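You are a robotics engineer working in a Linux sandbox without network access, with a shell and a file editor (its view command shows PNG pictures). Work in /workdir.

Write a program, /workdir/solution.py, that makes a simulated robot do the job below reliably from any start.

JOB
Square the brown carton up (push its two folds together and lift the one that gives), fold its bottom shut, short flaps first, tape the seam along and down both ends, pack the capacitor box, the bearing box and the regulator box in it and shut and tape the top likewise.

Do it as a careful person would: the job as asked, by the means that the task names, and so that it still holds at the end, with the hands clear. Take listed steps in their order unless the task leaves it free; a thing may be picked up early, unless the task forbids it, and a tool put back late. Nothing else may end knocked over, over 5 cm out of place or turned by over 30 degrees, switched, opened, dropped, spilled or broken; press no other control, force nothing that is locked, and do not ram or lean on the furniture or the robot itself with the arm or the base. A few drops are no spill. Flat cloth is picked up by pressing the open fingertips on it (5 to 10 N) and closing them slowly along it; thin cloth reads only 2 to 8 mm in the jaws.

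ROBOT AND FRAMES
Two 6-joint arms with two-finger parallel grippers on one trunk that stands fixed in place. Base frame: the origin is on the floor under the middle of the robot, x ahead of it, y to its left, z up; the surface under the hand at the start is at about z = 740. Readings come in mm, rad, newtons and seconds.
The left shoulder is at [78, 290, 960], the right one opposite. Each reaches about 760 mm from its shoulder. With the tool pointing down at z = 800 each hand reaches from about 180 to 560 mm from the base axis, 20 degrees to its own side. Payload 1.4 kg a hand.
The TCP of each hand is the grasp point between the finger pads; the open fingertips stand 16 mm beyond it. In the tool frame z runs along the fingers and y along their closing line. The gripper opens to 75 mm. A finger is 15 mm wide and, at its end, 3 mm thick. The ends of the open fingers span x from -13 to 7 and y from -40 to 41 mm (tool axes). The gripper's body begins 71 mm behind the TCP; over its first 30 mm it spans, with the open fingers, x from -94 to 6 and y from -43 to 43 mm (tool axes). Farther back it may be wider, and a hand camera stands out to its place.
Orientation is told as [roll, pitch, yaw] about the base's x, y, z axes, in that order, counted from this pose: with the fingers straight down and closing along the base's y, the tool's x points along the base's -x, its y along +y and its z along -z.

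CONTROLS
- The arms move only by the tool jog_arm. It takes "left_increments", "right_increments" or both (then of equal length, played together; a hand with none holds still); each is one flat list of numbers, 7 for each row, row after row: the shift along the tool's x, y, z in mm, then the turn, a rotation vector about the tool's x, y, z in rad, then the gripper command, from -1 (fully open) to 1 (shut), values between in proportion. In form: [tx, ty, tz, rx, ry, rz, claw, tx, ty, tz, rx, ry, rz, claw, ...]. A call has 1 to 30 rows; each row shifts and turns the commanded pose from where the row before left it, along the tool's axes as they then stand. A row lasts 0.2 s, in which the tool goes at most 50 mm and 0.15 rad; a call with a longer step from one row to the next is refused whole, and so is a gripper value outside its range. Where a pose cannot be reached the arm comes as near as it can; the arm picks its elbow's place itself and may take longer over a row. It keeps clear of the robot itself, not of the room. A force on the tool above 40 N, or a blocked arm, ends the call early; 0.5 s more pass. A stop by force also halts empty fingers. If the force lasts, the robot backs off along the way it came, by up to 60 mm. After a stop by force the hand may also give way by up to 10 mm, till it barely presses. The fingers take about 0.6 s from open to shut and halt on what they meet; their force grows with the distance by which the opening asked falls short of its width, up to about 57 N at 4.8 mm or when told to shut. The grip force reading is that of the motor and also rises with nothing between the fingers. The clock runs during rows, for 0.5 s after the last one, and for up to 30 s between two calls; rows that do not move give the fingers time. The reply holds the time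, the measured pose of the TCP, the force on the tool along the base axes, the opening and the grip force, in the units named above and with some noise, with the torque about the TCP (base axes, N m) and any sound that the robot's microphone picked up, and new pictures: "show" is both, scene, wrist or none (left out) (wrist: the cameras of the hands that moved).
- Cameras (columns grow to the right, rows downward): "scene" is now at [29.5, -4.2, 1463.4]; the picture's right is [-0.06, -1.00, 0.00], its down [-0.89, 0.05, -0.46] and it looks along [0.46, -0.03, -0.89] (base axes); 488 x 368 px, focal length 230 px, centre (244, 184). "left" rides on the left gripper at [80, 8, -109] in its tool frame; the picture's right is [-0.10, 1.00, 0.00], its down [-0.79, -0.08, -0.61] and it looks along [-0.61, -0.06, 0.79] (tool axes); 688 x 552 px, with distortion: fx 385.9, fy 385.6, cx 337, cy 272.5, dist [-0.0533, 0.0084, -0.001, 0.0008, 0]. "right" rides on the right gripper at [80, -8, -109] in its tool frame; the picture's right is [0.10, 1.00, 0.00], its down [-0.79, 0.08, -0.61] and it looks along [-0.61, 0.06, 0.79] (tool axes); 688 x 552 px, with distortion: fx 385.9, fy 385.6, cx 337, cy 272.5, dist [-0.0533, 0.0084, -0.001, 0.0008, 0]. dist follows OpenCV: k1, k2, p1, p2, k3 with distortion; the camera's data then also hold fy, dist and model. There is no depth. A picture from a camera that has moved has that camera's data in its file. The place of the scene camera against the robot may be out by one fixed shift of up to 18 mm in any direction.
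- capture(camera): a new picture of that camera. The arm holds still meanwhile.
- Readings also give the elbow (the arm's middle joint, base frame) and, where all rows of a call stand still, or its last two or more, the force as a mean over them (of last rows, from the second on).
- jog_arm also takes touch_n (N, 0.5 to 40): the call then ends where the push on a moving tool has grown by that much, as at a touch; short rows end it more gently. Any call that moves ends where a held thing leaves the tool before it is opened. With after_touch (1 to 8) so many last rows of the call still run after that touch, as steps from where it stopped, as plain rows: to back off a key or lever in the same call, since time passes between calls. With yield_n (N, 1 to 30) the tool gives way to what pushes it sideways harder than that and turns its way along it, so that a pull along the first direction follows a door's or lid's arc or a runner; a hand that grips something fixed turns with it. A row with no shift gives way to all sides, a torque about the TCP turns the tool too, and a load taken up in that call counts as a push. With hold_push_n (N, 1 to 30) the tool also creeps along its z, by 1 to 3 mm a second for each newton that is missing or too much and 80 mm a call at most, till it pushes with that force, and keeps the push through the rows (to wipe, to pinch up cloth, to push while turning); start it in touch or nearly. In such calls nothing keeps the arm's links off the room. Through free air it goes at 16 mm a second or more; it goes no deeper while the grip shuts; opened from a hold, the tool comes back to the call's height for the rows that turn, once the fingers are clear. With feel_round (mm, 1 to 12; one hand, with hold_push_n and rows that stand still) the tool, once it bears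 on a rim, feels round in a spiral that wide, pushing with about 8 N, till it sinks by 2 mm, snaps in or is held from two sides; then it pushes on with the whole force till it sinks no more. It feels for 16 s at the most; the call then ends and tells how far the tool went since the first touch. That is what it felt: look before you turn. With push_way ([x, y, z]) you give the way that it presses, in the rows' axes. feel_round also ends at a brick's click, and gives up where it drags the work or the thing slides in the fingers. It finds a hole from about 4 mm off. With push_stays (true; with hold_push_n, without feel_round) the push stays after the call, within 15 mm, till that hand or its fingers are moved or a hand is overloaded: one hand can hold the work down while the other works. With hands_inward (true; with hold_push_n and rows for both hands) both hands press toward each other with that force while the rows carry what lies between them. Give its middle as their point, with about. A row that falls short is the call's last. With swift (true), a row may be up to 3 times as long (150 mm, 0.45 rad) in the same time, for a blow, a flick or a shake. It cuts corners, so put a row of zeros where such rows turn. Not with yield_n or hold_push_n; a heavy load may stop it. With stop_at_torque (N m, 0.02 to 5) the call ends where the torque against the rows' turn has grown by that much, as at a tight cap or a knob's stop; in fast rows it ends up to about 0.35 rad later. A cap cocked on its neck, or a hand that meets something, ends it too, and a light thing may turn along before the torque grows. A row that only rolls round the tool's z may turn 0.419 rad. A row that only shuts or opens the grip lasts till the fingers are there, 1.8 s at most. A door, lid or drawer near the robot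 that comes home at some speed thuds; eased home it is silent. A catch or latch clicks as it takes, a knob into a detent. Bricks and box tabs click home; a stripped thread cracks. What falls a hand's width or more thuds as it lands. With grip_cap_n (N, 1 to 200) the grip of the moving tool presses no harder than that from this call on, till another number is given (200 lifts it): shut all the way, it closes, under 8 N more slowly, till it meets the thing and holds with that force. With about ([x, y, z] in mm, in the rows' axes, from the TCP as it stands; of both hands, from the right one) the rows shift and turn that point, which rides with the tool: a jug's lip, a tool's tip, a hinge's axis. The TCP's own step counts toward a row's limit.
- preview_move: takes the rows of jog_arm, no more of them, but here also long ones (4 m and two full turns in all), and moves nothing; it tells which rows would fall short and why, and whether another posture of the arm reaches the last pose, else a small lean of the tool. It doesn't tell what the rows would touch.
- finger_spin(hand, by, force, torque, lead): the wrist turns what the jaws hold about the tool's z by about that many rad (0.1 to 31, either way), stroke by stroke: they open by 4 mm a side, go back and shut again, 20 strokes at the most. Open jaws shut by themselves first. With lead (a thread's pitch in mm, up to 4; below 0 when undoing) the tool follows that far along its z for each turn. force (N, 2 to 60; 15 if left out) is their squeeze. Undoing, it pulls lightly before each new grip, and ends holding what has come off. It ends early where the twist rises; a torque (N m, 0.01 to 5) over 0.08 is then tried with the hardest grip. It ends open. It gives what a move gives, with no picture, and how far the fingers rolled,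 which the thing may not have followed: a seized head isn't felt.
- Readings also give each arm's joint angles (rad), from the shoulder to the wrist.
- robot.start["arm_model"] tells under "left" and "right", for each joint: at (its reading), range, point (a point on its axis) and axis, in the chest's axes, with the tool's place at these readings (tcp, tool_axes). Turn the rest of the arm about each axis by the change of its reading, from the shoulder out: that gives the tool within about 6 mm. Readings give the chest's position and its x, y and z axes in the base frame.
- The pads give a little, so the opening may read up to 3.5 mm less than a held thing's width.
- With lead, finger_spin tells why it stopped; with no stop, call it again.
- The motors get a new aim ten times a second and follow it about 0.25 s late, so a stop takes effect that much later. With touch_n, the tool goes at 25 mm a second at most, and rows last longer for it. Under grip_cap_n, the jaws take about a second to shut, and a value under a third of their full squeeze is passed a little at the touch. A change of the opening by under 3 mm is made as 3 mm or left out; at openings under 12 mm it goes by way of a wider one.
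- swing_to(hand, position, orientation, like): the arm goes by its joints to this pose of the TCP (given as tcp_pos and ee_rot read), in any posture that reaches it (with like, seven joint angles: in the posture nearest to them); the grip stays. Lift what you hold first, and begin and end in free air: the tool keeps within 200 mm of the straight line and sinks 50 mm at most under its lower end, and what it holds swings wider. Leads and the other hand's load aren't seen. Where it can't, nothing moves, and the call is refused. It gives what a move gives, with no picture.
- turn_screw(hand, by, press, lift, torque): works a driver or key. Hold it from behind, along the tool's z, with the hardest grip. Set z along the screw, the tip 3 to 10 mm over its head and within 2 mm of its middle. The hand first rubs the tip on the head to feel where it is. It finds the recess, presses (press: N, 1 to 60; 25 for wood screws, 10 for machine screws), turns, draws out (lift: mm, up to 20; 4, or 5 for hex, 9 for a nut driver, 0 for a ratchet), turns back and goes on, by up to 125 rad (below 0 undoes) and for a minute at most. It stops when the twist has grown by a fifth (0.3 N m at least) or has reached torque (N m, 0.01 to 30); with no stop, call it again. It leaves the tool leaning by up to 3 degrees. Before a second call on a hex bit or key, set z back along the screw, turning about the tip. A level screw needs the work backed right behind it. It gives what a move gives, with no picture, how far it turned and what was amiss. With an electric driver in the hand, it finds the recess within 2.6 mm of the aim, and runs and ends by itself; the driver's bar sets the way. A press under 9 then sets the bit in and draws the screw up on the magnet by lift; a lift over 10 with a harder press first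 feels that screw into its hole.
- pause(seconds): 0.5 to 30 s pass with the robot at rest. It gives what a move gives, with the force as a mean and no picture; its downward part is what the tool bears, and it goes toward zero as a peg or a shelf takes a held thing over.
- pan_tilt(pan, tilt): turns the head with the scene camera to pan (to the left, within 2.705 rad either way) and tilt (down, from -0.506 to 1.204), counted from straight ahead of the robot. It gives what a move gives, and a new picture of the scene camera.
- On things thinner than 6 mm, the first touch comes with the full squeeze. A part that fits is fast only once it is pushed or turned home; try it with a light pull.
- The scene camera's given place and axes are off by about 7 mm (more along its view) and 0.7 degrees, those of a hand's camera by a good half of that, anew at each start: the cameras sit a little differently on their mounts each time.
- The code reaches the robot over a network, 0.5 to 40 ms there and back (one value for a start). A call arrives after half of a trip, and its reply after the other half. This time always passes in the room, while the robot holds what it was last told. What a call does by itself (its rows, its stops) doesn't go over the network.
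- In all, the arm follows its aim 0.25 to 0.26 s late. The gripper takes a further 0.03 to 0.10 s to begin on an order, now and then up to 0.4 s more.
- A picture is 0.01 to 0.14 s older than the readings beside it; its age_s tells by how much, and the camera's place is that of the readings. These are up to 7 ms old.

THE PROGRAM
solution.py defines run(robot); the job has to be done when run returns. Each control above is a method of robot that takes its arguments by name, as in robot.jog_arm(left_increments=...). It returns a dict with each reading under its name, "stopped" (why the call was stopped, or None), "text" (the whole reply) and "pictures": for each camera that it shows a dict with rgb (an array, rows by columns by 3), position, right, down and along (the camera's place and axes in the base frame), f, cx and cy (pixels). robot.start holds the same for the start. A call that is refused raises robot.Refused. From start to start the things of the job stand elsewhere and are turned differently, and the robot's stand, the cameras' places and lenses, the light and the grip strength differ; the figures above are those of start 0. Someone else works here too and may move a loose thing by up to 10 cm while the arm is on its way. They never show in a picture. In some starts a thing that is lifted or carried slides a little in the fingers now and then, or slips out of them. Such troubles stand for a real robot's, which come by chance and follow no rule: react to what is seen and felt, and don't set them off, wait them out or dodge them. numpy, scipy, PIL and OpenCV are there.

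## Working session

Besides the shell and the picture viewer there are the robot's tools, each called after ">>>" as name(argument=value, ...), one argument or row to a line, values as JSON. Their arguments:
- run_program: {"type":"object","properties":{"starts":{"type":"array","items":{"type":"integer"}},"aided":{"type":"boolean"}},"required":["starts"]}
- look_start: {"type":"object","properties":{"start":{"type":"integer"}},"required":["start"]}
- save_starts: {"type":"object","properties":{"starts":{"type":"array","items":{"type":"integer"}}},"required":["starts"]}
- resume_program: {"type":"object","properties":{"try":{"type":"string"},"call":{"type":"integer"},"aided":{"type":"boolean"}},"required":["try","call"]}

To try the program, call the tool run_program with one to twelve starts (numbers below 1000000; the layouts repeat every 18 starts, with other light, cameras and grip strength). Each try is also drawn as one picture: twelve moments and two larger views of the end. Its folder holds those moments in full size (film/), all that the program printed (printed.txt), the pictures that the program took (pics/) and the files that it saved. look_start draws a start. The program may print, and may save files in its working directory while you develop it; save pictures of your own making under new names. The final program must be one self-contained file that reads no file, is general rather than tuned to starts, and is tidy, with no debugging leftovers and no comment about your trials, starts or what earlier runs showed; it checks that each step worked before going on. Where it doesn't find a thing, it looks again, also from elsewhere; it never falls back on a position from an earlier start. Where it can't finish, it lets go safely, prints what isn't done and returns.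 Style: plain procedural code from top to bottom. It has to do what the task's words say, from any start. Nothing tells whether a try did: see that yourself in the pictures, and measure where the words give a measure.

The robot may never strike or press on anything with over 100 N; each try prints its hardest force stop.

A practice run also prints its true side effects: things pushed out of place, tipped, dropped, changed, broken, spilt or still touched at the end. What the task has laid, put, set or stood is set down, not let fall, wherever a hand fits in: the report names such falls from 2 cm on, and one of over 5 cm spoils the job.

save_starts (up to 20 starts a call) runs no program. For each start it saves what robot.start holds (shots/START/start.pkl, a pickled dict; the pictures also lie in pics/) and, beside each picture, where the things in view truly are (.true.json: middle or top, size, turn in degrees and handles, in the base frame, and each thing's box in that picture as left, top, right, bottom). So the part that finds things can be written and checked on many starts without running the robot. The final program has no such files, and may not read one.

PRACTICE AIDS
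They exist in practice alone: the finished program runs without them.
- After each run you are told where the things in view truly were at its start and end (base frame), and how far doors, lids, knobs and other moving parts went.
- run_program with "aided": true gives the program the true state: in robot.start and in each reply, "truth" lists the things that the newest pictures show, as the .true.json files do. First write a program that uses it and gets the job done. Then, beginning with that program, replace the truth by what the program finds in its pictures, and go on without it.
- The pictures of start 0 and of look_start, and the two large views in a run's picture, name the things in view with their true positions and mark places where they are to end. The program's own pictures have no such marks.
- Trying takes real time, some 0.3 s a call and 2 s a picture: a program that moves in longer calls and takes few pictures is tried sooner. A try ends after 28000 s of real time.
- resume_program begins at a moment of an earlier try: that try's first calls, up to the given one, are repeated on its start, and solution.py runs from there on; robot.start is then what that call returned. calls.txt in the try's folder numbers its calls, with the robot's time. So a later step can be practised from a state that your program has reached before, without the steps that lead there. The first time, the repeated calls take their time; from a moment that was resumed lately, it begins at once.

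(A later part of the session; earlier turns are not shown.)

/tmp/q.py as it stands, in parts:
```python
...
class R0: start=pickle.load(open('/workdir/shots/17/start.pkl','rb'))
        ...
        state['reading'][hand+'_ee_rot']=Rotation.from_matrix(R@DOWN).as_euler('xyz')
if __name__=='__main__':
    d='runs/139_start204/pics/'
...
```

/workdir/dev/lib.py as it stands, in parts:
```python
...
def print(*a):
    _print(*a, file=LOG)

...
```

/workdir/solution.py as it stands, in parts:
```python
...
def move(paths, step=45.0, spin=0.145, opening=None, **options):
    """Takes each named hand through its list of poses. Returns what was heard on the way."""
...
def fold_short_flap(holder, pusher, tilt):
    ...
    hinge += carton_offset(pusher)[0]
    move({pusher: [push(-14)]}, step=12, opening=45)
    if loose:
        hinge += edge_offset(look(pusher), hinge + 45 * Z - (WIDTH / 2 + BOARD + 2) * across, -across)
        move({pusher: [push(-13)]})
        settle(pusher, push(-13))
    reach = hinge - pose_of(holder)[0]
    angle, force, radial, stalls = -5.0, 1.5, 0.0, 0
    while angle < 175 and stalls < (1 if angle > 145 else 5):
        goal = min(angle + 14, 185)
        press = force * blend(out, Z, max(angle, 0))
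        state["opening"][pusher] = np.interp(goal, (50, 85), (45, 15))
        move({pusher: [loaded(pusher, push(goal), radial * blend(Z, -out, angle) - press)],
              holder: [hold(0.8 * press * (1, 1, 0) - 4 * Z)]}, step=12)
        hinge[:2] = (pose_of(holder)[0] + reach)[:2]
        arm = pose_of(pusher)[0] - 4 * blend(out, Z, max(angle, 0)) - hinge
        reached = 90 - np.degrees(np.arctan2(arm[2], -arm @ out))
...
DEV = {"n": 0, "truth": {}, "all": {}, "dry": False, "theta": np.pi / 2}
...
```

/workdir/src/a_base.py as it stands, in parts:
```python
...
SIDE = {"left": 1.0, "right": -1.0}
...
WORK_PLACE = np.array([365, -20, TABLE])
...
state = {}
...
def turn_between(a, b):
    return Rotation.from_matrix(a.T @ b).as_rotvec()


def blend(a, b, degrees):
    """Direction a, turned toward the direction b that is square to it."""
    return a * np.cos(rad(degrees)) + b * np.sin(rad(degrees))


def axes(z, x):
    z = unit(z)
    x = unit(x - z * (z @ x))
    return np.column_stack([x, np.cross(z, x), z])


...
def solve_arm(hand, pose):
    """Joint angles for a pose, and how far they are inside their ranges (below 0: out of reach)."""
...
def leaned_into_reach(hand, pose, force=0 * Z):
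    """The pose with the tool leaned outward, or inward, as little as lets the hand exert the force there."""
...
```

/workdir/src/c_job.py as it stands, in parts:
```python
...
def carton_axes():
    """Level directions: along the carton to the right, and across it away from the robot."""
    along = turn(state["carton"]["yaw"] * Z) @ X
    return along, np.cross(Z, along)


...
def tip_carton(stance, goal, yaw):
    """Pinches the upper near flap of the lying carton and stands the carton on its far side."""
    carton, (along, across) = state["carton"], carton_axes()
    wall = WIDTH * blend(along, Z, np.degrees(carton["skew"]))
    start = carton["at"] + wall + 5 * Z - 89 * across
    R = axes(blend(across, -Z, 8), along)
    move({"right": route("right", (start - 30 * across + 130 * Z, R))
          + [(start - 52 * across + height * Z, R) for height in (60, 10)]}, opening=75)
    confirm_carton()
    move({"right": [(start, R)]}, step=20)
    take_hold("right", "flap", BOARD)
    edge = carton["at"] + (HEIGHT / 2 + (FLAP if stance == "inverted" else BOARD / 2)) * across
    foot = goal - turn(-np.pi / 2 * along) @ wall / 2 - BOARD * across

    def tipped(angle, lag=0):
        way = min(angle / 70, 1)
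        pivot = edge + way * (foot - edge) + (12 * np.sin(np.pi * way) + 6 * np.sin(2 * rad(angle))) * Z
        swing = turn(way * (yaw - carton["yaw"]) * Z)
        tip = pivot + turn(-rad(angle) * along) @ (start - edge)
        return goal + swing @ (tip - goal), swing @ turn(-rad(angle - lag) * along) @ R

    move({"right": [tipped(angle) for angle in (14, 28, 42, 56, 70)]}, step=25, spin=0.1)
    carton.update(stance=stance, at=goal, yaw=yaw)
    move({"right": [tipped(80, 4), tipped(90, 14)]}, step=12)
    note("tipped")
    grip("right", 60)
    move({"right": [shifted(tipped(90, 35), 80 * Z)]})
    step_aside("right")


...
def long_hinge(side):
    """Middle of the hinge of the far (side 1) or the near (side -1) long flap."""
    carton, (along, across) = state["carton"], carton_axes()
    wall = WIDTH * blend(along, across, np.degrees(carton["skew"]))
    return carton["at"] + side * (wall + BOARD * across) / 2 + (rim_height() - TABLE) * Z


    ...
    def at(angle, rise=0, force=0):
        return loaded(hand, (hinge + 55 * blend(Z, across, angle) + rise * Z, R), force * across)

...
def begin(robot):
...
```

>>> resume_program(
  try="135_start139",
  call=440,
  aided=true,
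)

```text
start 139: the program ran to its end; ended at 740 s after 72 calls; force stops 0; side effects: none; picture: runs/145_start139/film.png
truly, at the start (base frame, mm): brown carton middle [468.0, -87.0, 742.0], turned -102.0 degrees; capacitor box middle [257.0, 167.0, 758.0], turned -68.0 degrees; brown carton inside top [425.0, -78.0, 818.0], turned -102.0 degrees; bearing box middle [605.0, 115.0, 754.0], turned -73.0 degrees; regulator box middle [409.0, 190.0, 762.0], turned 120.0 degrees; brown carton left bottom flap middle [392.0, -35.0, 748.0], turned to 0.0 degrees (shut 90.0, open 0.0); brown carton front bottom flap middle [381.0, -69.0, 742.0], turned to 0.0 degrees (shut 90.0, open 0.0); brown carton back bottom flap middle [350.0, -215.0, 751.0], turned to 0.0 degrees (shut 90.0, open 0.0); brown carton left wall middle [475.0, -53.0, 748.0], turned to 2.0 degrees (shut 90.0, open 0.0); brown carton back wall middle [437.0, -234.0, 751.0], turned to 178.0 degrees (shut 90.0, open 0.0); brown carton left top flap middle [559.0, -70.0, 748.0], turned to 0.0 degrees (shut 90.0, open 0.0); brown carton front top flap middle [555.0, -106.0, 742.0], turned to 0.0 degrees (shut 90.0, open 0.0); brown carton back top flap middle [524.0, -252.0, 751.0], turned to 0.0 degrees (shut 90.0, open 0.0)
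truly, at the end (base frame, mm): brown carton middle [443.0, -11.0, 792.0], turned -90.0 degrees; capacitor box middle [422.0, -18.0, 763.0], turned -89.0 degrees; regulator box middle [372.0, -22.0, 768.0], turned 90.0 degrees; red tape gun middle [388.0, -537.0, 769.0], turned 31.0 degrees; brown carton left wall middle [365.0, 97.0, 792.0], turned to 87.4 degrees (shut 90.0, open 0.0); brown carton left top flap middle [367.0, 59.0, 834.0], turned to 97.4 degrees (shut 90.0, open 0.0); brown carton left bottom flap middle [367.0, 59.0, 749.0], turned to 95.1 degrees (shut 90.0, open 0.0); brown carton back top flap middle [289.0, -18.0, 881.0], turned to 0.5 degrees (shut 90.0, open 0.0); brown carton front top flap middle [442.0, -11.0, 881.0], turned to 0.4 degrees (shut 90.0, open 0.0)
truly, parts that move: brown carton left bottom flap turns from 90 (shut) to 0 (open) degrees: 0 at the start, 0 to 95.2 on the way, 95.1 at the end; brown carton front bottom flap turns from 90 (shut) to 0 (open) degrees: 0 at the start, 0 to 90.3 on the way, 90.1 at the end; brown carton back bottom flap turns from 90 (shut) to 0 (open) degrees: 0 at the start, 0 to 90.2 on the way, 90.1 at the end; brown carton left wall turns from 90 (shut) to 0 (open) degrees: 2 at the start, 2 to 87.4 on the way, 87.4 at the end; brown carton back wall turns from 90 (shut) to 0 (open) degrees: 178 at the start, 92.6 to 178 on the way, 92.6 at the end; brown carton left top flap turns from 90 (shut) to 0 (open) degrees: 0 at the start, 0 to 172 on the way, 97.4 at the end; brown carton front top flap turns from 90 (shut) to 0 (open) degrees: 0 at the start, 0 to 9.6 on the way, 0.4 at the end; brown carton back top flap turns from 90 (shut) to 0 (open) degrees: 0 at the start, -5.1 to 2.7 on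 the way, 0.5 at the end
```

>>> resume_program(
  try="135_start143",
  call=65,
  aided=true,
)

```text
start 143: the program ran to its end; ended at 203 s after 80 calls; force stops 0; side effects: none; picture: runs/146_start143/film.png
truly, at the start (base frame, mm): brown carton middle [290.0, -25.0, 742.0], turned -90.0 degrees; capacitor box middle [392.0, 158.0, 758.0], turned -68.0 degrees; brown carton inside top [245.0, -25.0, 818.0], turned -90.0 degrees; bearing box middle [414.0, 297.0, 754.0], turned 44.0 degrees; regulator box middle [501.0, 176.0, 762.0], turned 169.0 degrees; brown carton left wall middle [290.0, 10.0, 748.0], turned to 2.0 degrees (shut 90.0, open 0.0); brown carton left bottom flap middle [205.0, 10.0, 748.0], turned to 0.0 degrees (shut 90.0, open 0.0); brown carton front bottom flap middle [201.0, -25.0, 742.0], turned to 0.0 degrees (shut 90.0, open 0.0); brown carton back wall middle [290.0, -175.0, 751.0], turned to 178.0 degrees (shut 90.0, open 0.0); brown carton back bottom flap middle [201.0, -175.0, 751.0], turned to 0.0 degrees (shut 90.0, open 0.0); brown carton left top flap middle [375.0, 10.0, 748.0], turned to 0.0 degrees (shut 90.0, open 0.0); brown carton front top flap middle [379.0, -25.0, 742.0], turned to 0.0 degrees (shut 90.0, open 0.0); brown carton back top flap middle [379.0, -175.0, 751.0], turned to 0.0 degrees (shut 90.0, open 0.0); carton leaflet middle [669.0, -100.0, 873.0], turned -90.0 degrees
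truly, at the end (base frame, mm): brown carton middle [283.0, -7.0, 866.0], turned -90.0 degrees; capacitor box middle [284.0, 388.0, 758.0], turned 1.0 degrees; brown carton inside top [360.0, -8.0, 911.0], turned -90.0 degrees; bearing box middle [414.0, 297.0, 754.0], turned 44.0 degrees; regulator box middle [278.0, 281.0, 762.0], turned -179.0 degrees; red tape gun middle [304.0, -466.0, 769.0], turned 10.0 degrees; brown carton left wall middle [361.0, 101.0, 866.0], turned to 87.4 degrees (shut 90.0, open 0.0); brown carton left bottom flap middle [359.0, 63.0, 908.0], turned to 97.8 degrees (shut 90.0, open 0.0); brown carton left top flap middle [361.0, 100.0, 782.0], turned to 1.3 degrees (shut 90.0, open 0.0); brown carton front bottom flap middle [283.0, -7.0, 955.0], turned to 0.1 degrees (shut 90.0, open 0.0); brown carton back bottom flap middle [437.0, -15.0, 955.0], turned to -1.4 degrees (shut 90.0, open 0.0); brown carton back wall middle [436.0, -15.0, 866.0], turned to 92.6 degrees (shut 90.0, open 0.0)
truly, parts that move: brown carton left wall turns from 90 (shut) to 0 (open) degrees: 2 at the start, 2 to 92.4 on the way, 87.4 at the end; brown carton left bottom flap turns from 90 (shut) to 0 (open) degrees: 0 at the start, -0.2 to 172 on the way, 97.8 at the end; brown carton front bottom flap turns from 90 (shut) to 0 (open) degrees: 0 at the start, -4.5 to 3 on the way, 0.1 at the end; brown carton back wall turns from 90 (shut) to 0 (open) degrees: 178 at the start, 87.5 to 178 on the way, 92.6 at the end; brown carton back bottom flap turns from 90 (shut) to 0 (open) degrees: 0 at the start, -2.1 to 1.1 on the way, -1.4 at the end; brown carton left top flap turns from 90 (shut) to 0 (open) degrees: 0 at the start, 0 to 1.4 on the way,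 1.3 at the end; brown carton front top flap turns from 90 (shut) to 0 (open) degrees: 0 at the start, -0.2 to 1.1 on the way, -0.2 at the end; brown carton back top flap turns from 90 (shut) to 0 (open) degrees: 0 at the start, 0 to 1.2 on the way, 0.7 at the end
```

```bash
cd /workdir; cut -c1-100 runs/14[56]*/log.txt; cat runs/14[56]*/printed.txt | tail -5
```

```text
  440 == fold the short flaps of the top t=637 real=0 | w=87 bl=95 [377. -13. 792.] yaw -88 cap [  4
  450 bending | w=87 bl=95 tb=2 tf=9 [371. -16. 795.] yaw -91 cap [  4. -28. -57.] 0/4 reg [  8. -24
  453 bent | w=87 bl=95 [373. -16. 792.] yaw -91 cap [  3. -28. -58.] -0/3 reg [  8. -24.  -7.] -0/3
  455 offset carton right [ 1.  6. -3.] [-1. -2.  2.] 0.7 [373. -16.]
  470 folded right 176 5 | w=87 bl=95 tb=-5 tr=172 [371. -19. 792.] yaw -91 cap [  3. -29. -57.] 0/3
  486 bending | w=87 bl=95 tb=3 tf=10 tr=96 [363. -16. 794.] yaw -89 cap [  3. -29. -56.] 0/3 reg [ 
  489 bent | w=87 bl=95 tr=96 [364. -16. 792.] yaw -89 cap [  3. -28. -56.] 0/3 reg [  8. -24.  -6.]
  491 offset carton left [-1. -2.  1.] [-1. -2.  1.] 0.71 [364. -16.]
  506 folded left 171 5 | w=87 bl=95 tb=-4 tl=172 tr=96 [366. -15. 792.] yaw -90 cap [  4. -28. -56.
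  512 == take the tape gun for the top t=740 real=124 | w=87 bl=95 tl=97 [366. -15. 792.] yaw -90
  65 == fold the short flaps of the bottom t=105 real=0 | w=70  [ 358. -127.  866.] yaw -91
  72 !! the right hand cannot reach [ 461. -233. 1032.] 2.5 59.8 | w=67 bf=2 [356. -57. 868.] yaw -9
  90 offset carton right [-6. 11. -3.] [-2. -1.  6.] 0.7 [352. -50.]
  92 edge 3 | w=77  [357. -38. 870.] yaw -91
  109 folded right 173 5 | w=83 bf=-3 br=159 [359. -28. 867.] yaw -92
  v carton 115 [ 6. -5.  4. -3.]
  124 offset carton left [-2. -2. -7.] [ 1. -4. -4.] 0.72 [360. -20.]
  139 folded left 176 5 | w=92 bf=-4 bl=172 br=90 [357.  -3. 869.] yaw -89
  145 == take the tape gun for the bottom t=203 real=98 | w=87 bl=98 [360. -11. 866.] yaw -91
```

```bash
cd /workdir; cat > /tmp/q5.py <<'E'
exec(open('/tmp/q.py').read().replace("__name__=='__main__'","0"))
begin(R0)
for stance in ("upright","inverted"):
  for hand in SIDE:
    state['carton'].update(stance=stance,at=WORK_PLACE,yaw=-np.pi/2,skew=np.pi/2)
    along,across=carton_axes(); out=-SIDE[hand]*along
    for lean in (33,45):
        R=axes(blend(-Z,-out,lean),out); h=long_hinge(1)+55*out
        P=[(h-75*across+(57+60-54)*out+86*Z,R)]+[(h+55*blend(Z,across,a)+r*Z,R) for a,r in((-35,65),(-35,0),(0,0),(18,0),(-20,60))]
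        print(stance,hand,lean,[round(solve_arm(hand,p)[1],2) for p in P],[round(np.degrees(np.linalg.norm(turn_between(R,leaned_into_reach(hand,p)[1])))) for p in P])
E
python3 /tmp/q5.py; sed -n 37,49p src/c_job.py
```

```text
upright left 33 [np.float64(0.64), np.float64(0.52), np.float64(0.77), np.float64(0.65), np.float64(0.61), np.float64(0.48)] [0, 0, 0, 0, 0, 0]
upright left 45 [np.float64(0.77), np.float64(0.72), np.float64(0.84), np.float64(0.83), np.float64(0.81), np.float64(0.69)] [0, 0, 0, 0, 0, 0]
upright right 33 [np.float64(0.57), np.float64(0.49), np.float64(0.74), np.float64(0.63), np.float64(0.6), np.float64(0.46)] [0, 0, 0, 0, 0, 0]
upright right 45 [np.float64(0.65), np.float64(0.65), np.float64(0.81), np.float64(0.79), np.float64(0.75), np.float64(0.62)] [0, 0, 0, 0, 0, 0]
inverted left 33 [np.float64(0.34), np.float64(0.19), np.float64(0.48), np.float64(0.35), np.float64(0.31), np.float64(0.14)] [0, 0, 0, 0, 0, 0]
inverted left 45 [np.float64(0.47), np.float64(0.42), np.float64(0.69), np.float64(0.57), np.float64(0.53), np.float64(0.38)] [0, 0, 0, 0, 0, 0]
inverted right 33 [np.float64(0.28), np.float64(0.18), np.float64(0.45), np.float64(0.34), np.float64(0.3), np.float64(0.13)] [0, 0, 0, 0, 0, 0]
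inverted right 45 [np.float64(0.35), np.float64(0.35), np.float64(0.61), np.float64(0.5), np.float64(0.47), np.float64(0.31)] [0, 0, 0, 0, 0, 0]
def above(hand, pose, height):
    return leaned_into_reach(hand, shifted(pose, height * Z))


def at_carton(place, distance):
    return state["carton"]["stance"] != "lying" and np.linalg.norm((place - state["carton"]["at"])[:2]) < distance


def clear_above(hand, pose, height):
    """The pose raised by a height, or over the flaps where it is in or next to the standing carton."""
    return above(hand, pose, max(height, TABLE + 230 - pose[0][2]) if at_carton(pose[0], 200) else height)
```

```bash
cd /workdir/src; cat > ../dev/bar.py <<'E'

def fake(pusher):
    DEV["fake " + pusher] = DEV.get("fake " + pusher, 0) + 1
    return DEV["fake " + pusher] == 1
E
EXTRA=../dev/bar.py NODRY=1 ./mk 4 135.139 440 135.143 65 135.146 96; sed -i 's/while angle < 175 and/while angle < 175 and not fake(pusher) and/' ../solution.py
```

```text
(no output)
```

>>> resume_program(
  try="135_start139",
  call=440,
  aided=true,
)

```text
start 139: the program ran to its end; ended at 836 s after 125 calls; force stops 0; side effects: pk gun is still touched; picture: runs/147_start139/film.png
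truly, at the start (base frame, mm): brown carton middle [468.0, -87.0, 742.0], turned -102.0 degrees; capacitor box middle [257.0, 167.0, 758.0], turned -68.0 degrees; brown carton inside top [425.0, -78.0, 818.0], turned -102.0 degrees; bearing box middle [605.0, 115.0, 754.0], turned -73.0 degrees; regulator box middle [409.0, 190.0, 762.0], turned 120.0 degrees; brown carton left bottom flap middle [392.0, -35.0, 748.0], turned to 0.0 degrees (shut 90.0, open 0.0); brown carton front bottom flap middle [381.0, -69.0, 742.0], turned to 0.0 degrees (shut 90.0, open 0.0); brown carton back bottom flap middle [350.0, -215.0, 751.0], turned to 0.0 degrees (shut 90.0, open 0.0); brown carton left wall middle [475.0, -53.0, 748.0], turned to 2.0 degrees (shut 90.0, open 0.0); brown carton back wall middle [437.0, -234.0, 751.0], turned to 178.0 degrees (shut 90.0, open 0.0); brown carton left top flap middle [559.0, -70.0, 748.0], turned to 0.0 degrees (shut 90.0, open 0.0); brown carton front top flap middle [555.0, -106.0, 742.0], turned to 0.0 degrees (shut 90.0, open 0.0); brown carton back top flap middle [524.0, -252.0, 751.0], turned to 0.0 degrees (shut 90.0, open 0.0)
truly, at the end (base frame, mm): brown carton middle [490.0, -203.0, 792.0], turned -52.0 degrees; capacitor box middle [478.0, -221.0, 764.0], turned -52.0 degrees; regulator box middle [440.0, -255.0, 768.0], turned 127.0 degrees; red tape gun middle [467.0, -536.0, 921.0], turned 86.0 degrees; brown carton left wall middle [362.0, -164.0, 792.0], turned to 87.4 degrees (shut 90.0, open 0.0); brown carton left top flap middle [387.0, -193.0, 836.0], turned to 94.6 degrees (shut 90.0, open 0.0); brown carton left bottom flap middle [387.0, -193.0, 749.0], turned to 95.1 degrees (shut 90.0, open 0.0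); brown carton back top flap middle [392.0, -286.0, 871.0], turned to 42.6 degrees (shut 90.0, open 0.0); brown carton front top flap middle [468.0, -219.0, 870.0], turned to 44.5 degrees (shut 90.0, open 0.0); brown carton back wall middle [372.0, -302.0, 792.0], turned to 92.6 degrees (shut 90.0, open 0.0); brown carton front bottom flap middle [459.0, -226.0, 742.0], turned to 90.0 degrees (shut 90.0, open 0.0); brown carton right top flap middle [474.0, -312.0, 835.0], turned to 96.5 degrees (shut 90.0, open 0.0); brown carton right wall middle [499.0, -341.0, 792.0], turned to 87.4 degrees (shut 90.0, open 0.0); brown carton right bottom flap middle [474.0, -312.0, 745.0], turned to 89.7 degrees (shut 90.0, open 0.0)
truly, parts that move: brown carton left bottom flap turns from 90 (shut) to 0 (open) degrees: 0 at the start, 0 to 95.2 on the way, 95.1 at the end; brown carton front bottom flap turns from 90 (shut) to 0 (open) degrees: 0 at the start, 0 to 90.3 on the way, 90 at the end; brown carton back bottom flap turns from 90 (shut) to 0 (open) degrees: 0 at the start, 0 to 90.2 on the way, 90 at the end; brown carton left wall turns from 90 (shut) to 0 (open) degrees: 2 at the start, 2 to 87.4 on the way, 87.4 at the end; brown carton back wall turns from 90 (shut) to 0 (open) degrees: 178 at the start, 92.6 to 178 on the way, 92.6 at the end; brown carton left top flap turns from 90 (shut) to 0 (open) degrees: 0 at the start, 0 to 172 on the way, 94.6 at the end; brown carton front top flap turns from 90 (shut) to 0 (open) degrees: 0 at the start, -1.8 to 82.6 on the way, 44.5 at the end; brown carton back top flap turns from 90 (shut) to 0 (open) degrees: 0 at the start, -8.6 to 81.4 on the way, 42.6 at the end
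```

>>> resume_program(
  try="135_start143",
  call=65,
  aided=true,
)

```text
start 143: the program ran to its end; ended at 361 s after 168 calls; force stops 0; side effects: pk gun is still touched; picture: runs/148_start143/film.png
truly, at the start (base frame, mm): brown carton middle [290.0, -25.0, 742.0], turned -90.0 degrees; capacitor box middle [392.0, 158.0, 758.0], turned -68.0 degrees; brown carton inside top [245.0, -25.0, 818.0], turned -90.0 degrees; bearing box middle [414.0, 297.0, 754.0], turned 44.0 degrees; regulator box middle [501.0, 176.0, 762.0], turned 169.0 degrees; brown carton left wall middle [290.0, 10.0, 748.0], turned to 2.0 degrees (shut 90.0, open 0.0); brown carton left bottom flap middle [205.0, 10.0, 748.0], turned to 0.0 degrees (shut 90.0, open 0.0); brown carton front bottom flap middle [201.0, -25.0, 742.0], turned to 0.0 degrees (shut 90.0, open 0.0); brown carton back wall middle [290.0, -175.0, 751.0], turned to 178.0 degrees (shut 90.0, open 0.0); brown carton back bottom flap middle [201.0, -175.0, 751.0], turned to 0.0 degrees (shut 90.0, open 0.0); brown carton left top flap middle [375.0, 10.0, 748.0], turned to 0.0 degrees (shut 90.0, open 0.0); brown carton front top flap middle [379.0, -25.0, 742.0], turned to 0.0 degrees (shut 90.0, open 0.0); brown carton back top flap middle [379.0, -175.0, 751.0], turned to 0.0 degrees (shut 90.0, open 0.0); carton leaflet middle [669.0, -100.0, 873.0], turned -90.0 degrees
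truly, at the end (base frame, mm): brown carton middle [357.0, -301.0, 866.0], turned -55.0 degrees; capacitor box middle [284.0, 388.0, 758.0], turned 1.0 degrees; brown carton inside top [420.0, -257.0, 911.0], turned -55.0 degrees; regulator box middle [278.0, 281.0, 762.0], turned -179.0 degrees; red tape gun middle [463.0, -538.0, 939.0], turned 50.0 degrees; brown carton left wall middle [359.0, -168.0, 866.0], turned to 87.4 degrees (shut 90.0, open 0.0); brown carton left bottom flap middle [379.0, -200.0, 910.0], turned to 95.4 degrees (shut 90.0, open 0.0); brown carton front bottom flap middle [379.0, -285.0, 944.0], turned to 44.9 degrees (shut 90.0, open 0.0); brown carton left top flap middle [359.0, -168.0, 782.0], turned to 1.3 degrees (shut 90.0, open 0.0); brown carton back bottom flap middle [466.0, -234.0, 945.0], turned to 43.6 degrees (shut 90.0, open 0.0); brown carton right wall middle [486.0, -352.0, 866.0], turned to 87.4 degrees (shut 90.0, open 0.0); brown carton right bottom flap middle [465.0, -320.0, 910.0], turned to 94.2 degrees (shut 90.0, open 0.0); brown carton back wall middle [487.0, -219.0, 866.0], turned to 92.6 degrees (shut 90.0, open 0.0); brown carton front top flap middle [357.0, -301.0, 778.0], turned to -0.1 degrees (shut 90.0, open 0.0); brown carton right top flap middle [486.0, -352.0, 782.0], turned to 0.0 degrees (shut 90.0, open 0.0); brown carton back top flap middle [486.0, -219.0, 778.0], turned to 1.5 degrees (shut 90.0, open 0.0)
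truly, parts that move: brown carton left wall turns from 90 (shut) to 0 (open) degrees: 2 at the start, 2 to 93 on the way, 87.4 at the end; brown carton left bottom flap turns from 90 (shut) to 0 (open) degrees: 0 at the start, -0.2 to 172 on the way, 95.4 at the end; brown carton front bottom flap turns from 90 (shut) to 0 (open) degrees: 0 at the start, -7.7 to 81.8 on the way, 44.9 at the end; brown carton back wall turns from 90 (shut) to 0 (open) degrees: 178 at the start, 87 to 178 on the way, 92.6 at the end; brown carton back bottom flap turns from 90 (shut) to 0 (open) degrees: 0 at the start, -1.7 to 82.9 on the way, 43.6 at the end; brown carton left top flap turns from 90 (shut) to 0 (open) degrees: 0 at the start, 0 to 1.4 on the way, 1.3 at the end; brown carton front top flap turns from 90 (shut) to 0 (open) degrees: 0 at the start, -0.4 to 6.3 on the way, -0.1 at the end; brown carton back top flap turns from 90 (shut) to 0 (open) degrees: 0 at the start, 0 to 7.5 on the way, 1.5 at the end
```

```bash
cd /workdir; cut -c1-100 runs/14[78]*/log.txt; cat runs/14[78]*/printed.txt | tail -5
```

```text
  440 == fold the short flaps of the top t=637 real=0 | w=87 bl=95 [377. -13. 792.] yaw -88 cap [  4
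  449 offset carton right [ 4.  7. -4.] [-1. -2.  1.] 0.69 [374. -15.]
  450 folded right -5 5 | w=87 bl=95 tb=-4 [374. -15. 792.] yaw -90 cap [  3. -28. -57.] -0/3 reg [ 
  453 spread | w=87 bl=95 tb=-5 [379. -14. 792.] yaw -89 cap [  4. -28. -57.] 0/3 reg [  8. -24.  -6
  467 offset carton right [ 3.  6. -3.] [-1. -2.  1.] 0.69 [376. -15.]
  482 folded right 176 5 | w=87 bl=95 tb=-5 tr=172 [375. -16. 792.] yaw -90 cap [  4. -28. -57.] -0/
  497 offset carton left [ 4. -1. -0.] [-2. -2.  0.] 0.7 [371. -16.]
  498 folded left -5 5 | w=87 bl=95 tb=-5 tr=97 [371. -16. 792.] yaw -89 cap [  5. -28. -57.] 0/3 re
  501 spread | w=87 bl=95 tb=-6 tr=97 [377. -17. 792.] yaw -91 cap [  4. -28. -57.] -0/3 reg [  9. -
  515 offset carton left [-2. -1.  2.] [-2. -4. -1.] 0.7 [371. -16.]
  529 folded left 167 9 | w=87 bl=95 tb=-9 tl=172 tr=97 [372. -17. 792.] yaw -91 cap [  4. -28. -56.
  535 == take the tape gun for the top t=770 real=148 | w=87 bl=95 tl=95 [370. -16. 793.] yaw -91
  538 offset tape gun right [ 4.  0. -9.] [-3. -4.  0.] 0.68 [370. -16.]
  541 gun held [-6. -1. -5.]
  543 == fold the far long flap of the top t=786 real=162 | w=87 bl=95 tl=95 [370. -16. 793.] yaw -9
  550 rolled [-0.5 -0.9 -0.4] | w=87 bl=95 tf=82 tl=95 tr=97 [ 422. -189.  792.] yaw -85 cap [  4. -
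  554 == fold the near long flap of the top t=812 real=213 | w=87 bl=95 tf=44 tl=95 tr=97 [ 422. -19
  561 rolled [ 1.   0.9 -0.7] | w=87 bl=95 tb=81 tf=44 tl=95 tr=97 [ 430. -250.  792.] yaw -53 cap [
  565 == tape the top t=836 real=244 | w=87 bl=95 tb=43 tf=44 tl=95 tr=96 [ 431. -252.  792.] yaw -5
  65 == fold the short flaps of the bottom t=105 real=0 | w=70  [ 358. -127.  866.] yaw -91
  74 offset carton right [-7.  9. -2.] [-2. -1.  7.] 0.7 [355. -55.]
  76 edge 4 | w=77  [358. -44. 871.] yaw -91 tilt [  2. -88.   1.]
  77 folded right -5 5 | w=77  [358. -44. 871.] yaw -91 tilt [  2. -88.   1.]
  80 spread | w=80 bf=-3 [368. -36. 868.] yaw -89
  v carton 85 [ 9. -7.  4. -5.]
  v carton 88 [  9. -10.   4.  -7.]
  94 offset carton right [-11.  10.  -3.] [-0. -1. 10.] 0.69 [359. -37.]
  96 edge 8 | w=80 br=2 [360. -35. 868.] yaw -91
  110 folded right 159 5 | w=85 bf=-2 br=149 [361. -25. 866.] yaw -91
  125 offset carton left [-3. -2. -6.] [ 2. -5. -5.] 0.72 [361. -21.]
  126 folded left -5 5 | w=87 bf=-2 br=90 [361. -21. 868.] yaw -91
  129 spread | w=87 bf=-4 br=82 [371. -26. 869.] yaw -93
  143 offset carton left [-7. -1. -2.] [ 2. -6. -7.] 0.71 [362. -21.]
  157 folded left 172 9 | w=93 bf=-7 bl=172 br=82 [365. -13. 869.] yaw -91
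  172 offset carton right [-5.  3. -3.] [-0. -2.  8.] 0.75 [362. -22.]
  185 folded right 179 9 | w=87 bf=-4 bl=96 br=172 [360. -24. 869.] yaw -91
  191 == take the tape gun for the bottom t=276 real=170 | w=87 bl=96 [365. -23. 866.] yaw -90
  194 offset tape gun right [ 6. -4. -8.] [-3.  5.  3.] 0.82 [365. -23.]
  195 at handle [ 1. -2.  4.] [-1.  0. -0.] | w=87 bl=96 br=97 [365. -23. 866.] yaw -90
  203 offset tape gun right [ 3. -7. -5.] [-2. -1.  4.] 0.76 [365. -23.]
  206 gun held [ 7.  3. -4.]
  208 == fold the far long flap of the bottom t=308 real=192 | w=87 bl=96 br=97 [365. -23. 866.] yaw
  215 rolled [-1.5 -0.   0.8] | w=87 bb=83 bl=95 br=96 tb=8 [ 424. -188.  866.] yaw -85
  219 == fold the near long flap of the bottom t=334 real=226 | w=87 bb=44 bl=95 br=96 [ 418. -193. 
  229 rolled [1.7 0.6 0.5] | w=87 bb=44 bf=82 bl=95 br=94 [ 421. -261.  866.] yaw -56
  233 == tape the bottom t=361 real=256 | w=87 bb=44 bf=45 bl=95 br=94 [ 422. -260.  866.] yaw -55
```

```bash
cd /workdir/src; ./sub c_job.py <<'E'
at(18, force=2), at(18, force=2), 
===>
at(30, force=4), at(32, force=4), 
E
EXTRA=../dev/bar.py NODRY=1 ./mk 1 135.139 440 135.143 65 135.146 96; sed -i 's/while angle < 175 and/while angle < 175 and not fake(pusher) and/' ../solution.py
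```

```text
(no output)
```

>>> resume_program(
  try="135_start139",
  call=440,
  aided=true,
)

```text
start 139: the program ran to its end; ended at 770 s after 94 calls; force stops 0; side effects: none; picture: runs/149_start139/film.png
truly, at the start (base frame, mm): brown carton middle [468.0, -87.0, 742.0], turned -102.0 degrees; capacitor box middle [257.0, 167.0, 758.0], turned -68.0 degrees; brown carton inside top [425.0, -78.0, 818.0], turned -102.0 degrees; bearing box middle [605.0, 115.0, 754.0], turned -73.0 degrees; regulator box middle [409.0, 190.0, 762.0], turned 120.0 degrees; brown carton left bottom flap middle [392.0, -35.0, 748.0], turned to 0.0 degrees (shut 90.0, open 0.0); brown carton front bottom flap middle [381.0, -69.0, 742.0], turned to 0.0 degrees (shut 90.0, open 0.0); brown carton back bottom flap middle [350.0, -215.0, 751.0], turned to 0.0 degrees (shut 90.0, open 0.0); brown carton left wall middle [475.0, -53.0, 748.0], turned to 2.0 degrees (shut 90.0, open 0.0); brown carton back wall middle [437.0, -234.0, 751.0], turned to 178.0 degrees (shut 90.0, open 0.0); brown carton left top flap middle [559.0, -70.0, 748.0], turned to 0.0 degrees (shut 90.0, open 0.0); brown carton front top flap middle [555.0, -106.0, 742.0], turned to 0.0 degrees (shut 90.0, open 0.0); brown carton back top flap middle [524.0, -252.0, 751.0], turned to 0.0 degrees (shut 90.0, open 0.0)
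truly, at the end (base frame, mm): brown carton middle [449.0, -16.0, 792.0], turned -90.0 degrees; capacitor box middle [429.0, -24.0, 764.0], turned -91.0 degrees; regulator box middle [379.0, -28.0, 768.0], turned 89.0 degrees; red tape gun middle [388.0, -537.0, 769.0], turned 31.0 degrees; brown carton left wall middle [373.0, 93.0, 792.0], turned to 87.4 degrees (shut 90.0, open 0.0); brown carton left top flap middle [375.0, 55.0, 836.0], turned to 95.2 degrees (shut 90.0, open 0.0); brown carton left bottom flap middle [375.0, 55.0, 749.0], turned to 95.1 degrees (shut 90.0, open 0.0); brown carton back top flap middle [295.0, -22.0, 881.0], turned to -0.8 degrees (shut 90.0, open 0.0); brown carton front top flap middle [450.0, -16.0, 881.0], turned to -1.4 degrees (shut 90.0, open 0.0)
truly, parts that move: brown carton left bottom flap turns from 90 (shut) to 0 (open) degrees: 0 at the start, 0 to 95.2 on the way, 95.1 at the end; brown carton front bottom flap turns from 90 (shut) to 0 (open) degrees: 0 at the start, 0 to 90.3 on the way, 90 at the end; brown carton back bottom flap turns from 90 (shut) to 0 (open) degrees: 0 at the start, 0 to 90.2 on the way, 90 at the end; brown carton left wall turns from 90 (shut) to 0 (open) degrees: 2 at the start, 2 to 87.4 on the way, 87.4 at the end; brown carton back wall turns from 90 (shut) to 0 (open) degrees: 178 at the start, 92.6 to 178 on the way, 92.6 at the end; brown carton left top flap turns from 90 (shut) to 0 (open) degrees: 0 at the start, 0 to 172 on the way, 95.2 at the end; brown carton front top flap turns from 90 (shut) to 0 (open) degrees: 0 at the start, -1.5 to 0.5 on the way, -1.4 at the end; brown carton back top flap turns from 90 (shut) to 0 (open) degrees: 0 at the start, -9 to 0.8 on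 the way, -0.8 at the end
```

>>> resume_program(
  try="135_start143",
  call=65,
  aided=true,
)

```text
start 143: the program ran to its end; ended at 243 s after 101 calls; force stops 0; side effects: none; picture: runs/150_start143/film.png
truly, at the start (base frame, mm): brown carton middle [290.0, -25.0, 742.0], turned -90.0 degrees; capacitor box middle [392.0, 158.0, 758.0], turned -68.0 degrees; brown carton inside top [245.0, -25.0, 818.0], turned -90.0 degrees; bearing box middle [414.0, 297.0, 754.0], turned 44.0 degrees; regulator box middle [501.0, 176.0, 762.0], turned 169.0 degrees; brown carton left wall middle [290.0, 10.0, 748.0], turned to 2.0 degrees (shut 90.0, open 0.0); brown carton left bottom flap middle [205.0, 10.0, 748.0], turned to 0.0 degrees (shut 90.0, open 0.0); brown carton front bottom flap middle [201.0, -25.0, 742.0], turned to 0.0 degrees (shut 90.0, open 0.0); brown carton back wall middle [290.0, -175.0, 751.0], turned to 178.0 degrees (shut 90.0, open 0.0); brown carton back bottom flap middle [201.0, -175.0, 751.0], turned to 0.0 degrees (shut 90.0, open 0.0); brown carton left top flap middle [375.0, 10.0, 748.0], turned to 0.0 degrees (shut 90.0, open 0.0); brown carton front top flap middle [379.0, -25.0, 742.0], turned to 0.0 degrees (shut 90.0, open 0.0); brown carton back top flap middle [379.0, -175.0, 751.0], turned to 0.0 degrees (shut 90.0, open 0.0); carton leaflet middle [669.0, -100.0, 873.0], turned -90.0 degrees
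truly, at the end (base frame, mm): brown carton middle [295.0, -10.0, 866.0], turned -91.0 degrees; capacitor box middle [284.0, 388.0, 758.0], turned 1.0 degrees; brown carton inside top [371.0, -12.0, 911.0], turned -91.0 degrees; bearing box middle [414.0, 297.0, 754.0], turned 44.0 degrees; regulator box middle [278.0, 281.0, 762.0], turned -179.0 degrees; red tape gun middle [304.0, -466.0, 769.0], turned 10.0 degrees; brown carton left wall middle [373.0, 97.0, 866.0], turned to 87.4 degrees (shut 90.0, open 0.0); brown carton left bottom flap middle [371.0, 59.0, 908.0], turned to 98.0 degrees (shut 90.0, open 0.0); brown carton left top flap middle [373.0, 96.0, 782.0], turned to 1.3 degrees (shut 90.0, open 0.0); brown carton front bottom flap middle [294.0, -10.0, 955.0], turned to -0.4 degrees (shut 90.0, open 0.0); brown carton back bottom flap middle [449.0, -19.0, 955.0], turned to -1.4 degrees (shut 90.0, open 0.0); brown carton back wall middle [448.0, -19.0, 866.0], turned to 92.6 degrees (shut 90.0, open 0.0)
truly, parts that move: brown carton left wall turns from 90 (shut) to 0 (open) degrees: 2 at the start, 2 to 92.4 on the way, 87.4 at the end; brown carton left bottom flap turns from 90 (shut) to 0 (open) degrees: 0 at the start, -0.6 to 172 on the way, 98 at the end; brown carton front bottom flap turns from 90 (shut) to 0 (open) degrees: 0 at the start, -7.3 to 3.1 on the way, -0.4 at the end; brown carton back wall turns from 90 (shut) to 0 (open) degrees: 178 at the start, 87.5 to 178 on the way, 92.6 at the end; brown carton back bottom flap turns from 90 (shut) to 0 (open) degrees: 0 at the start, -1.5 to 1.1 on the way, -1.4 at the end; brown carton left top flap turns from 90 (shut) to 0 (open) degrees: 0 at the start, 0 to 1.4 on the way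, 1.3 at the end; brown carton front top flap turns from 90 (shut) to 0 (open) degrees: 0 at the start, -0.1 to 10.2 on the way, 0.4 at the end; brown carton back top flap turns from 90 (shut) to 0 (open) degrees: 0 at the start, 0 to 1.5 on the way, 1.4 at the end
```

```bash
cd /workdir; grep -hE "spread|folded|!!|==" runs/149*/log.txt runs/150*/log.txt | cut -c1-100; cat runs/139_start199/printed.txt; ls runs/139_start199/pics | grep -E "png" | sort -n | grep -v scene | sed 's/.png//;s/_scene/s/;s/_left/L/;s/_right/R/' | tr '\n' ' '
```

```text
  440 == fold the short flaps of the top t=637 real=0 | w=87 bl=95 [377. -13. 792.] yaw -88 cap [  4
  450 folded right -5 5 | w=87 bl=95 tb=-4 [376. -14. 792.] yaw -89 cap [  3. -28. -57.] 0/3 reg [  
  453 spread | w=87 bl=95 tb=-6 [388. -11. 794.] yaw -88 cap [  4. -29. -57.] 0/3 reg [  8. -24.  -7
  481 folded right 174 5 | w=87 bl=95 tb=-6 tr=172 [379. -14. 792.] yaw -89 cap [  3. -28. -57.] 0/3
  497 folded left -5 5 | w=87 bl=95 tb=-4 tr=94 [374. -14. 794.] yaw -89 cap [  5. -29. -57.] 0/4 re
  500 spread | w=87 bl=95 tb=-5 tr=94 [385. -20. 795.] yaw -92 tilt [-0. 88. -2.] cap [  4. -29. -57
  528 folded left 166 9 | w=87 bl=95 tb=-9 tl=172 tr=94 [373. -20. 792.] yaw -91 cap [  5. -28. -57.
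  534 == take the tape gun for the top t=770 real=153 | w=87 bl=95 tl=95 [372. -19. 792.] yaw -90
  65 == fold the short flaps of the bottom t=105 real=0 | w=70  [ 358. -127.  866.] yaw -91
  77 folded right -5 5 | w=77  [358. -44. 870.] yaw -91
  80 spread | w=77 bf=-2 [373. -33. 868.] yaw -89
  112 folded right 174 5 | w=83 bf=-3 br=157 [361. -30. 866.] yaw -92
  128 folded left -5 5 | w=87 bf=-2 br=104 [364. -20. 869.] yaw -91 tilt [ -0. -88.   2.]
  131 spread | w=87 bf=-2 br=89 [376. -23. 871.] yaw -93 tilt [  0. -86.   4.]
  160 folded left 173 9 | w=92 bf=-6 bl=172 br=89 [365.  -6. 871.] yaw -89 tilt [ -0. -87.   3.]
  166 == take the tape gun for the bottom t=243 real=137 | w=87 bl=98 [371. -15. 866.] yaw -91
The carton is packed, shut and taped.
000L 000R 010L 011R 017L 021L 029L 033L 086R 089R 117R 119R 154L 184R 209R 219R 232R 245R 257R 306R 319R 332R 345R 353L 363L 419R 432R 440L 449L 516R 532R 573L 576L 598L 601L 607L 613L 623L 626L 635L 640L 642L 648L 655L 665L 668L 676L 681L 684L 690L 700L 711R 740L 762R 774R 786R 832R 840L 849L 934R 942L 952L 1019R 1031R 1048R 
```

```bash
cd /workdir/src; ./sub c_job.py <<'E'
at(30, force=4), at(32, force=4), at(-20), at(-20, 60)]}, step=15)
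===>
at(28, force=3)]}, step=15)
    move({hand: [at(-20), at(-20, 60)]}, step=25)
E
EXTRA=../dev/bar.py NODRY=1 ./mk 1 135.139 440 135.143 65 135.146 96; sed -i 's/while angle < 175 and/while angle < 175 and not fake(pusher) and/' ../solution.py; cd ..; python3 dev/sh2.py 139.199 184-360 7 188
```

```text
34
```

>>> resume_program(
  try="135_start139",
  call=440,
  aided=true,
)

```text
start 139: the program ran to its end; ended at 769 s after 96 calls; force stops 0; side effects: none; picture: runs/151_start139/film.png
truly, at the start (base frame, mm): brown carton middle [468.0, -87.0, 742.0], turned -102.0 degrees; capacitor box middle [257.0, 167.0, 758.0], turned -68.0 degrees; brown carton inside top [425.0, -78.0, 818.0], turned -102.0 degrees; bearing box middle [605.0, 115.0, 754.0], turned -73.0 degrees; regulator box middle [409.0, 190.0, 762.0], turned 120.0 degrees; brown carton left bottom flap middle [392.0, -35.0, 748.0], turned to 0.0 degrees (shut 90.0, open 0.0); brown carton front bottom flap middle [381.0, -69.0, 742.0], turned to 0.0 degrees (shut 90.0, open 0.0); brown carton back bottom flap middle [350.0, -215.0, 751.0], turned to 0.0 degrees (shut 90.0, open 0.0); brown carton left wall middle [475.0, -53.0, 748.0], turned to 2.0 degrees (shut 90.0, open 0.0); brown carton back wall middle [437.0, -234.0, 751.0], turned to 178.0 degrees (shut 90.0, open 0.0); brown carton left top flap middle [559.0, -70.0, 748.0], turned to 0.0 degrees (shut 90.0, open 0.0); brown carton front top flap middle [555.0, -106.0, 742.0], turned to 0.0 degrees (shut 90.0, open 0.0); brown carton back top flap middle [524.0, -252.0, 751.0], turned to 0.0 degrees (shut 90.0, open 0.0)
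truly, at the end (base frame, mm): brown carton middle [446.0, -15.0, 792.0], turned -91.0 degrees; capacitor box middle [425.0, -23.0, 764.0], turned -90.0 degrees; regulator box middle [375.0, -27.0, 768.0], turned 88.0 degrees; red tape gun middle [388.0, -537.0, 769.0], turned 31.0 degrees; brown carton left wall middle [370.0, 94.0, 792.0], turned to 87.4 degrees (shut 90.0, open 0.0); brown carton left top flap middle [371.0, 56.0, 836.0], turned to 95.3 degrees (shut 90.0, open 0.0); brown carton left bottom flap middle [371.0, 56.0, 749.0], turned to 95.1 degrees (shut 90.0, open 0.0); brown carton back top flap middle [292.0, -20.0, 881.0], turned to 0.2 degrees (shut 90.0, open 0.0); brown carton front top flap middle [446.0, -15.0, 881.0], turned to -1.3 degrees (shut 90.0, open 0.0)
truly, parts that move: brown carton left bottom flap turns from 90 (shut) to 0 (open) degrees: 0 at the start, 0 to 95.2 on the way, 95.1 at the end; brown carton front bottom flap turns from 90 (shut) to 0 (open) degrees: 0 at the start, 0 to 90.3 on the way, 90 at the end; brown carton back bottom flap turns from 90 (shut) to 0 (open) degrees: 0 at the start, 0 to 90.2 on the way, 90 at the end; brown carton left wall turns from 90 (shut) to 0 (open) degrees: 2 at the start, 2 to 87.4 on the way, 87.4 at the end; brown carton back wall turns from 90 (shut) to 0 (open) degrees: 178 at the start, 92.6 to 178 on the way, 92.6 at the end; brown carton left top flap turns from 90 (shut) to 0 (open) degrees: 0 at the start, 0 to 172 on the way, 95.3 at the end; brown carton front top flap turns from 90 (shut) to 0 (open) degrees: 0 at the start, -13.6 to 0.5 on the way, -1.3 at the end; brown carton back top flap turns from 90 (shut) to 0 (open) degrees: 0 at the start, -7.9 to 0.7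 on the way, 0.2 at the end
```

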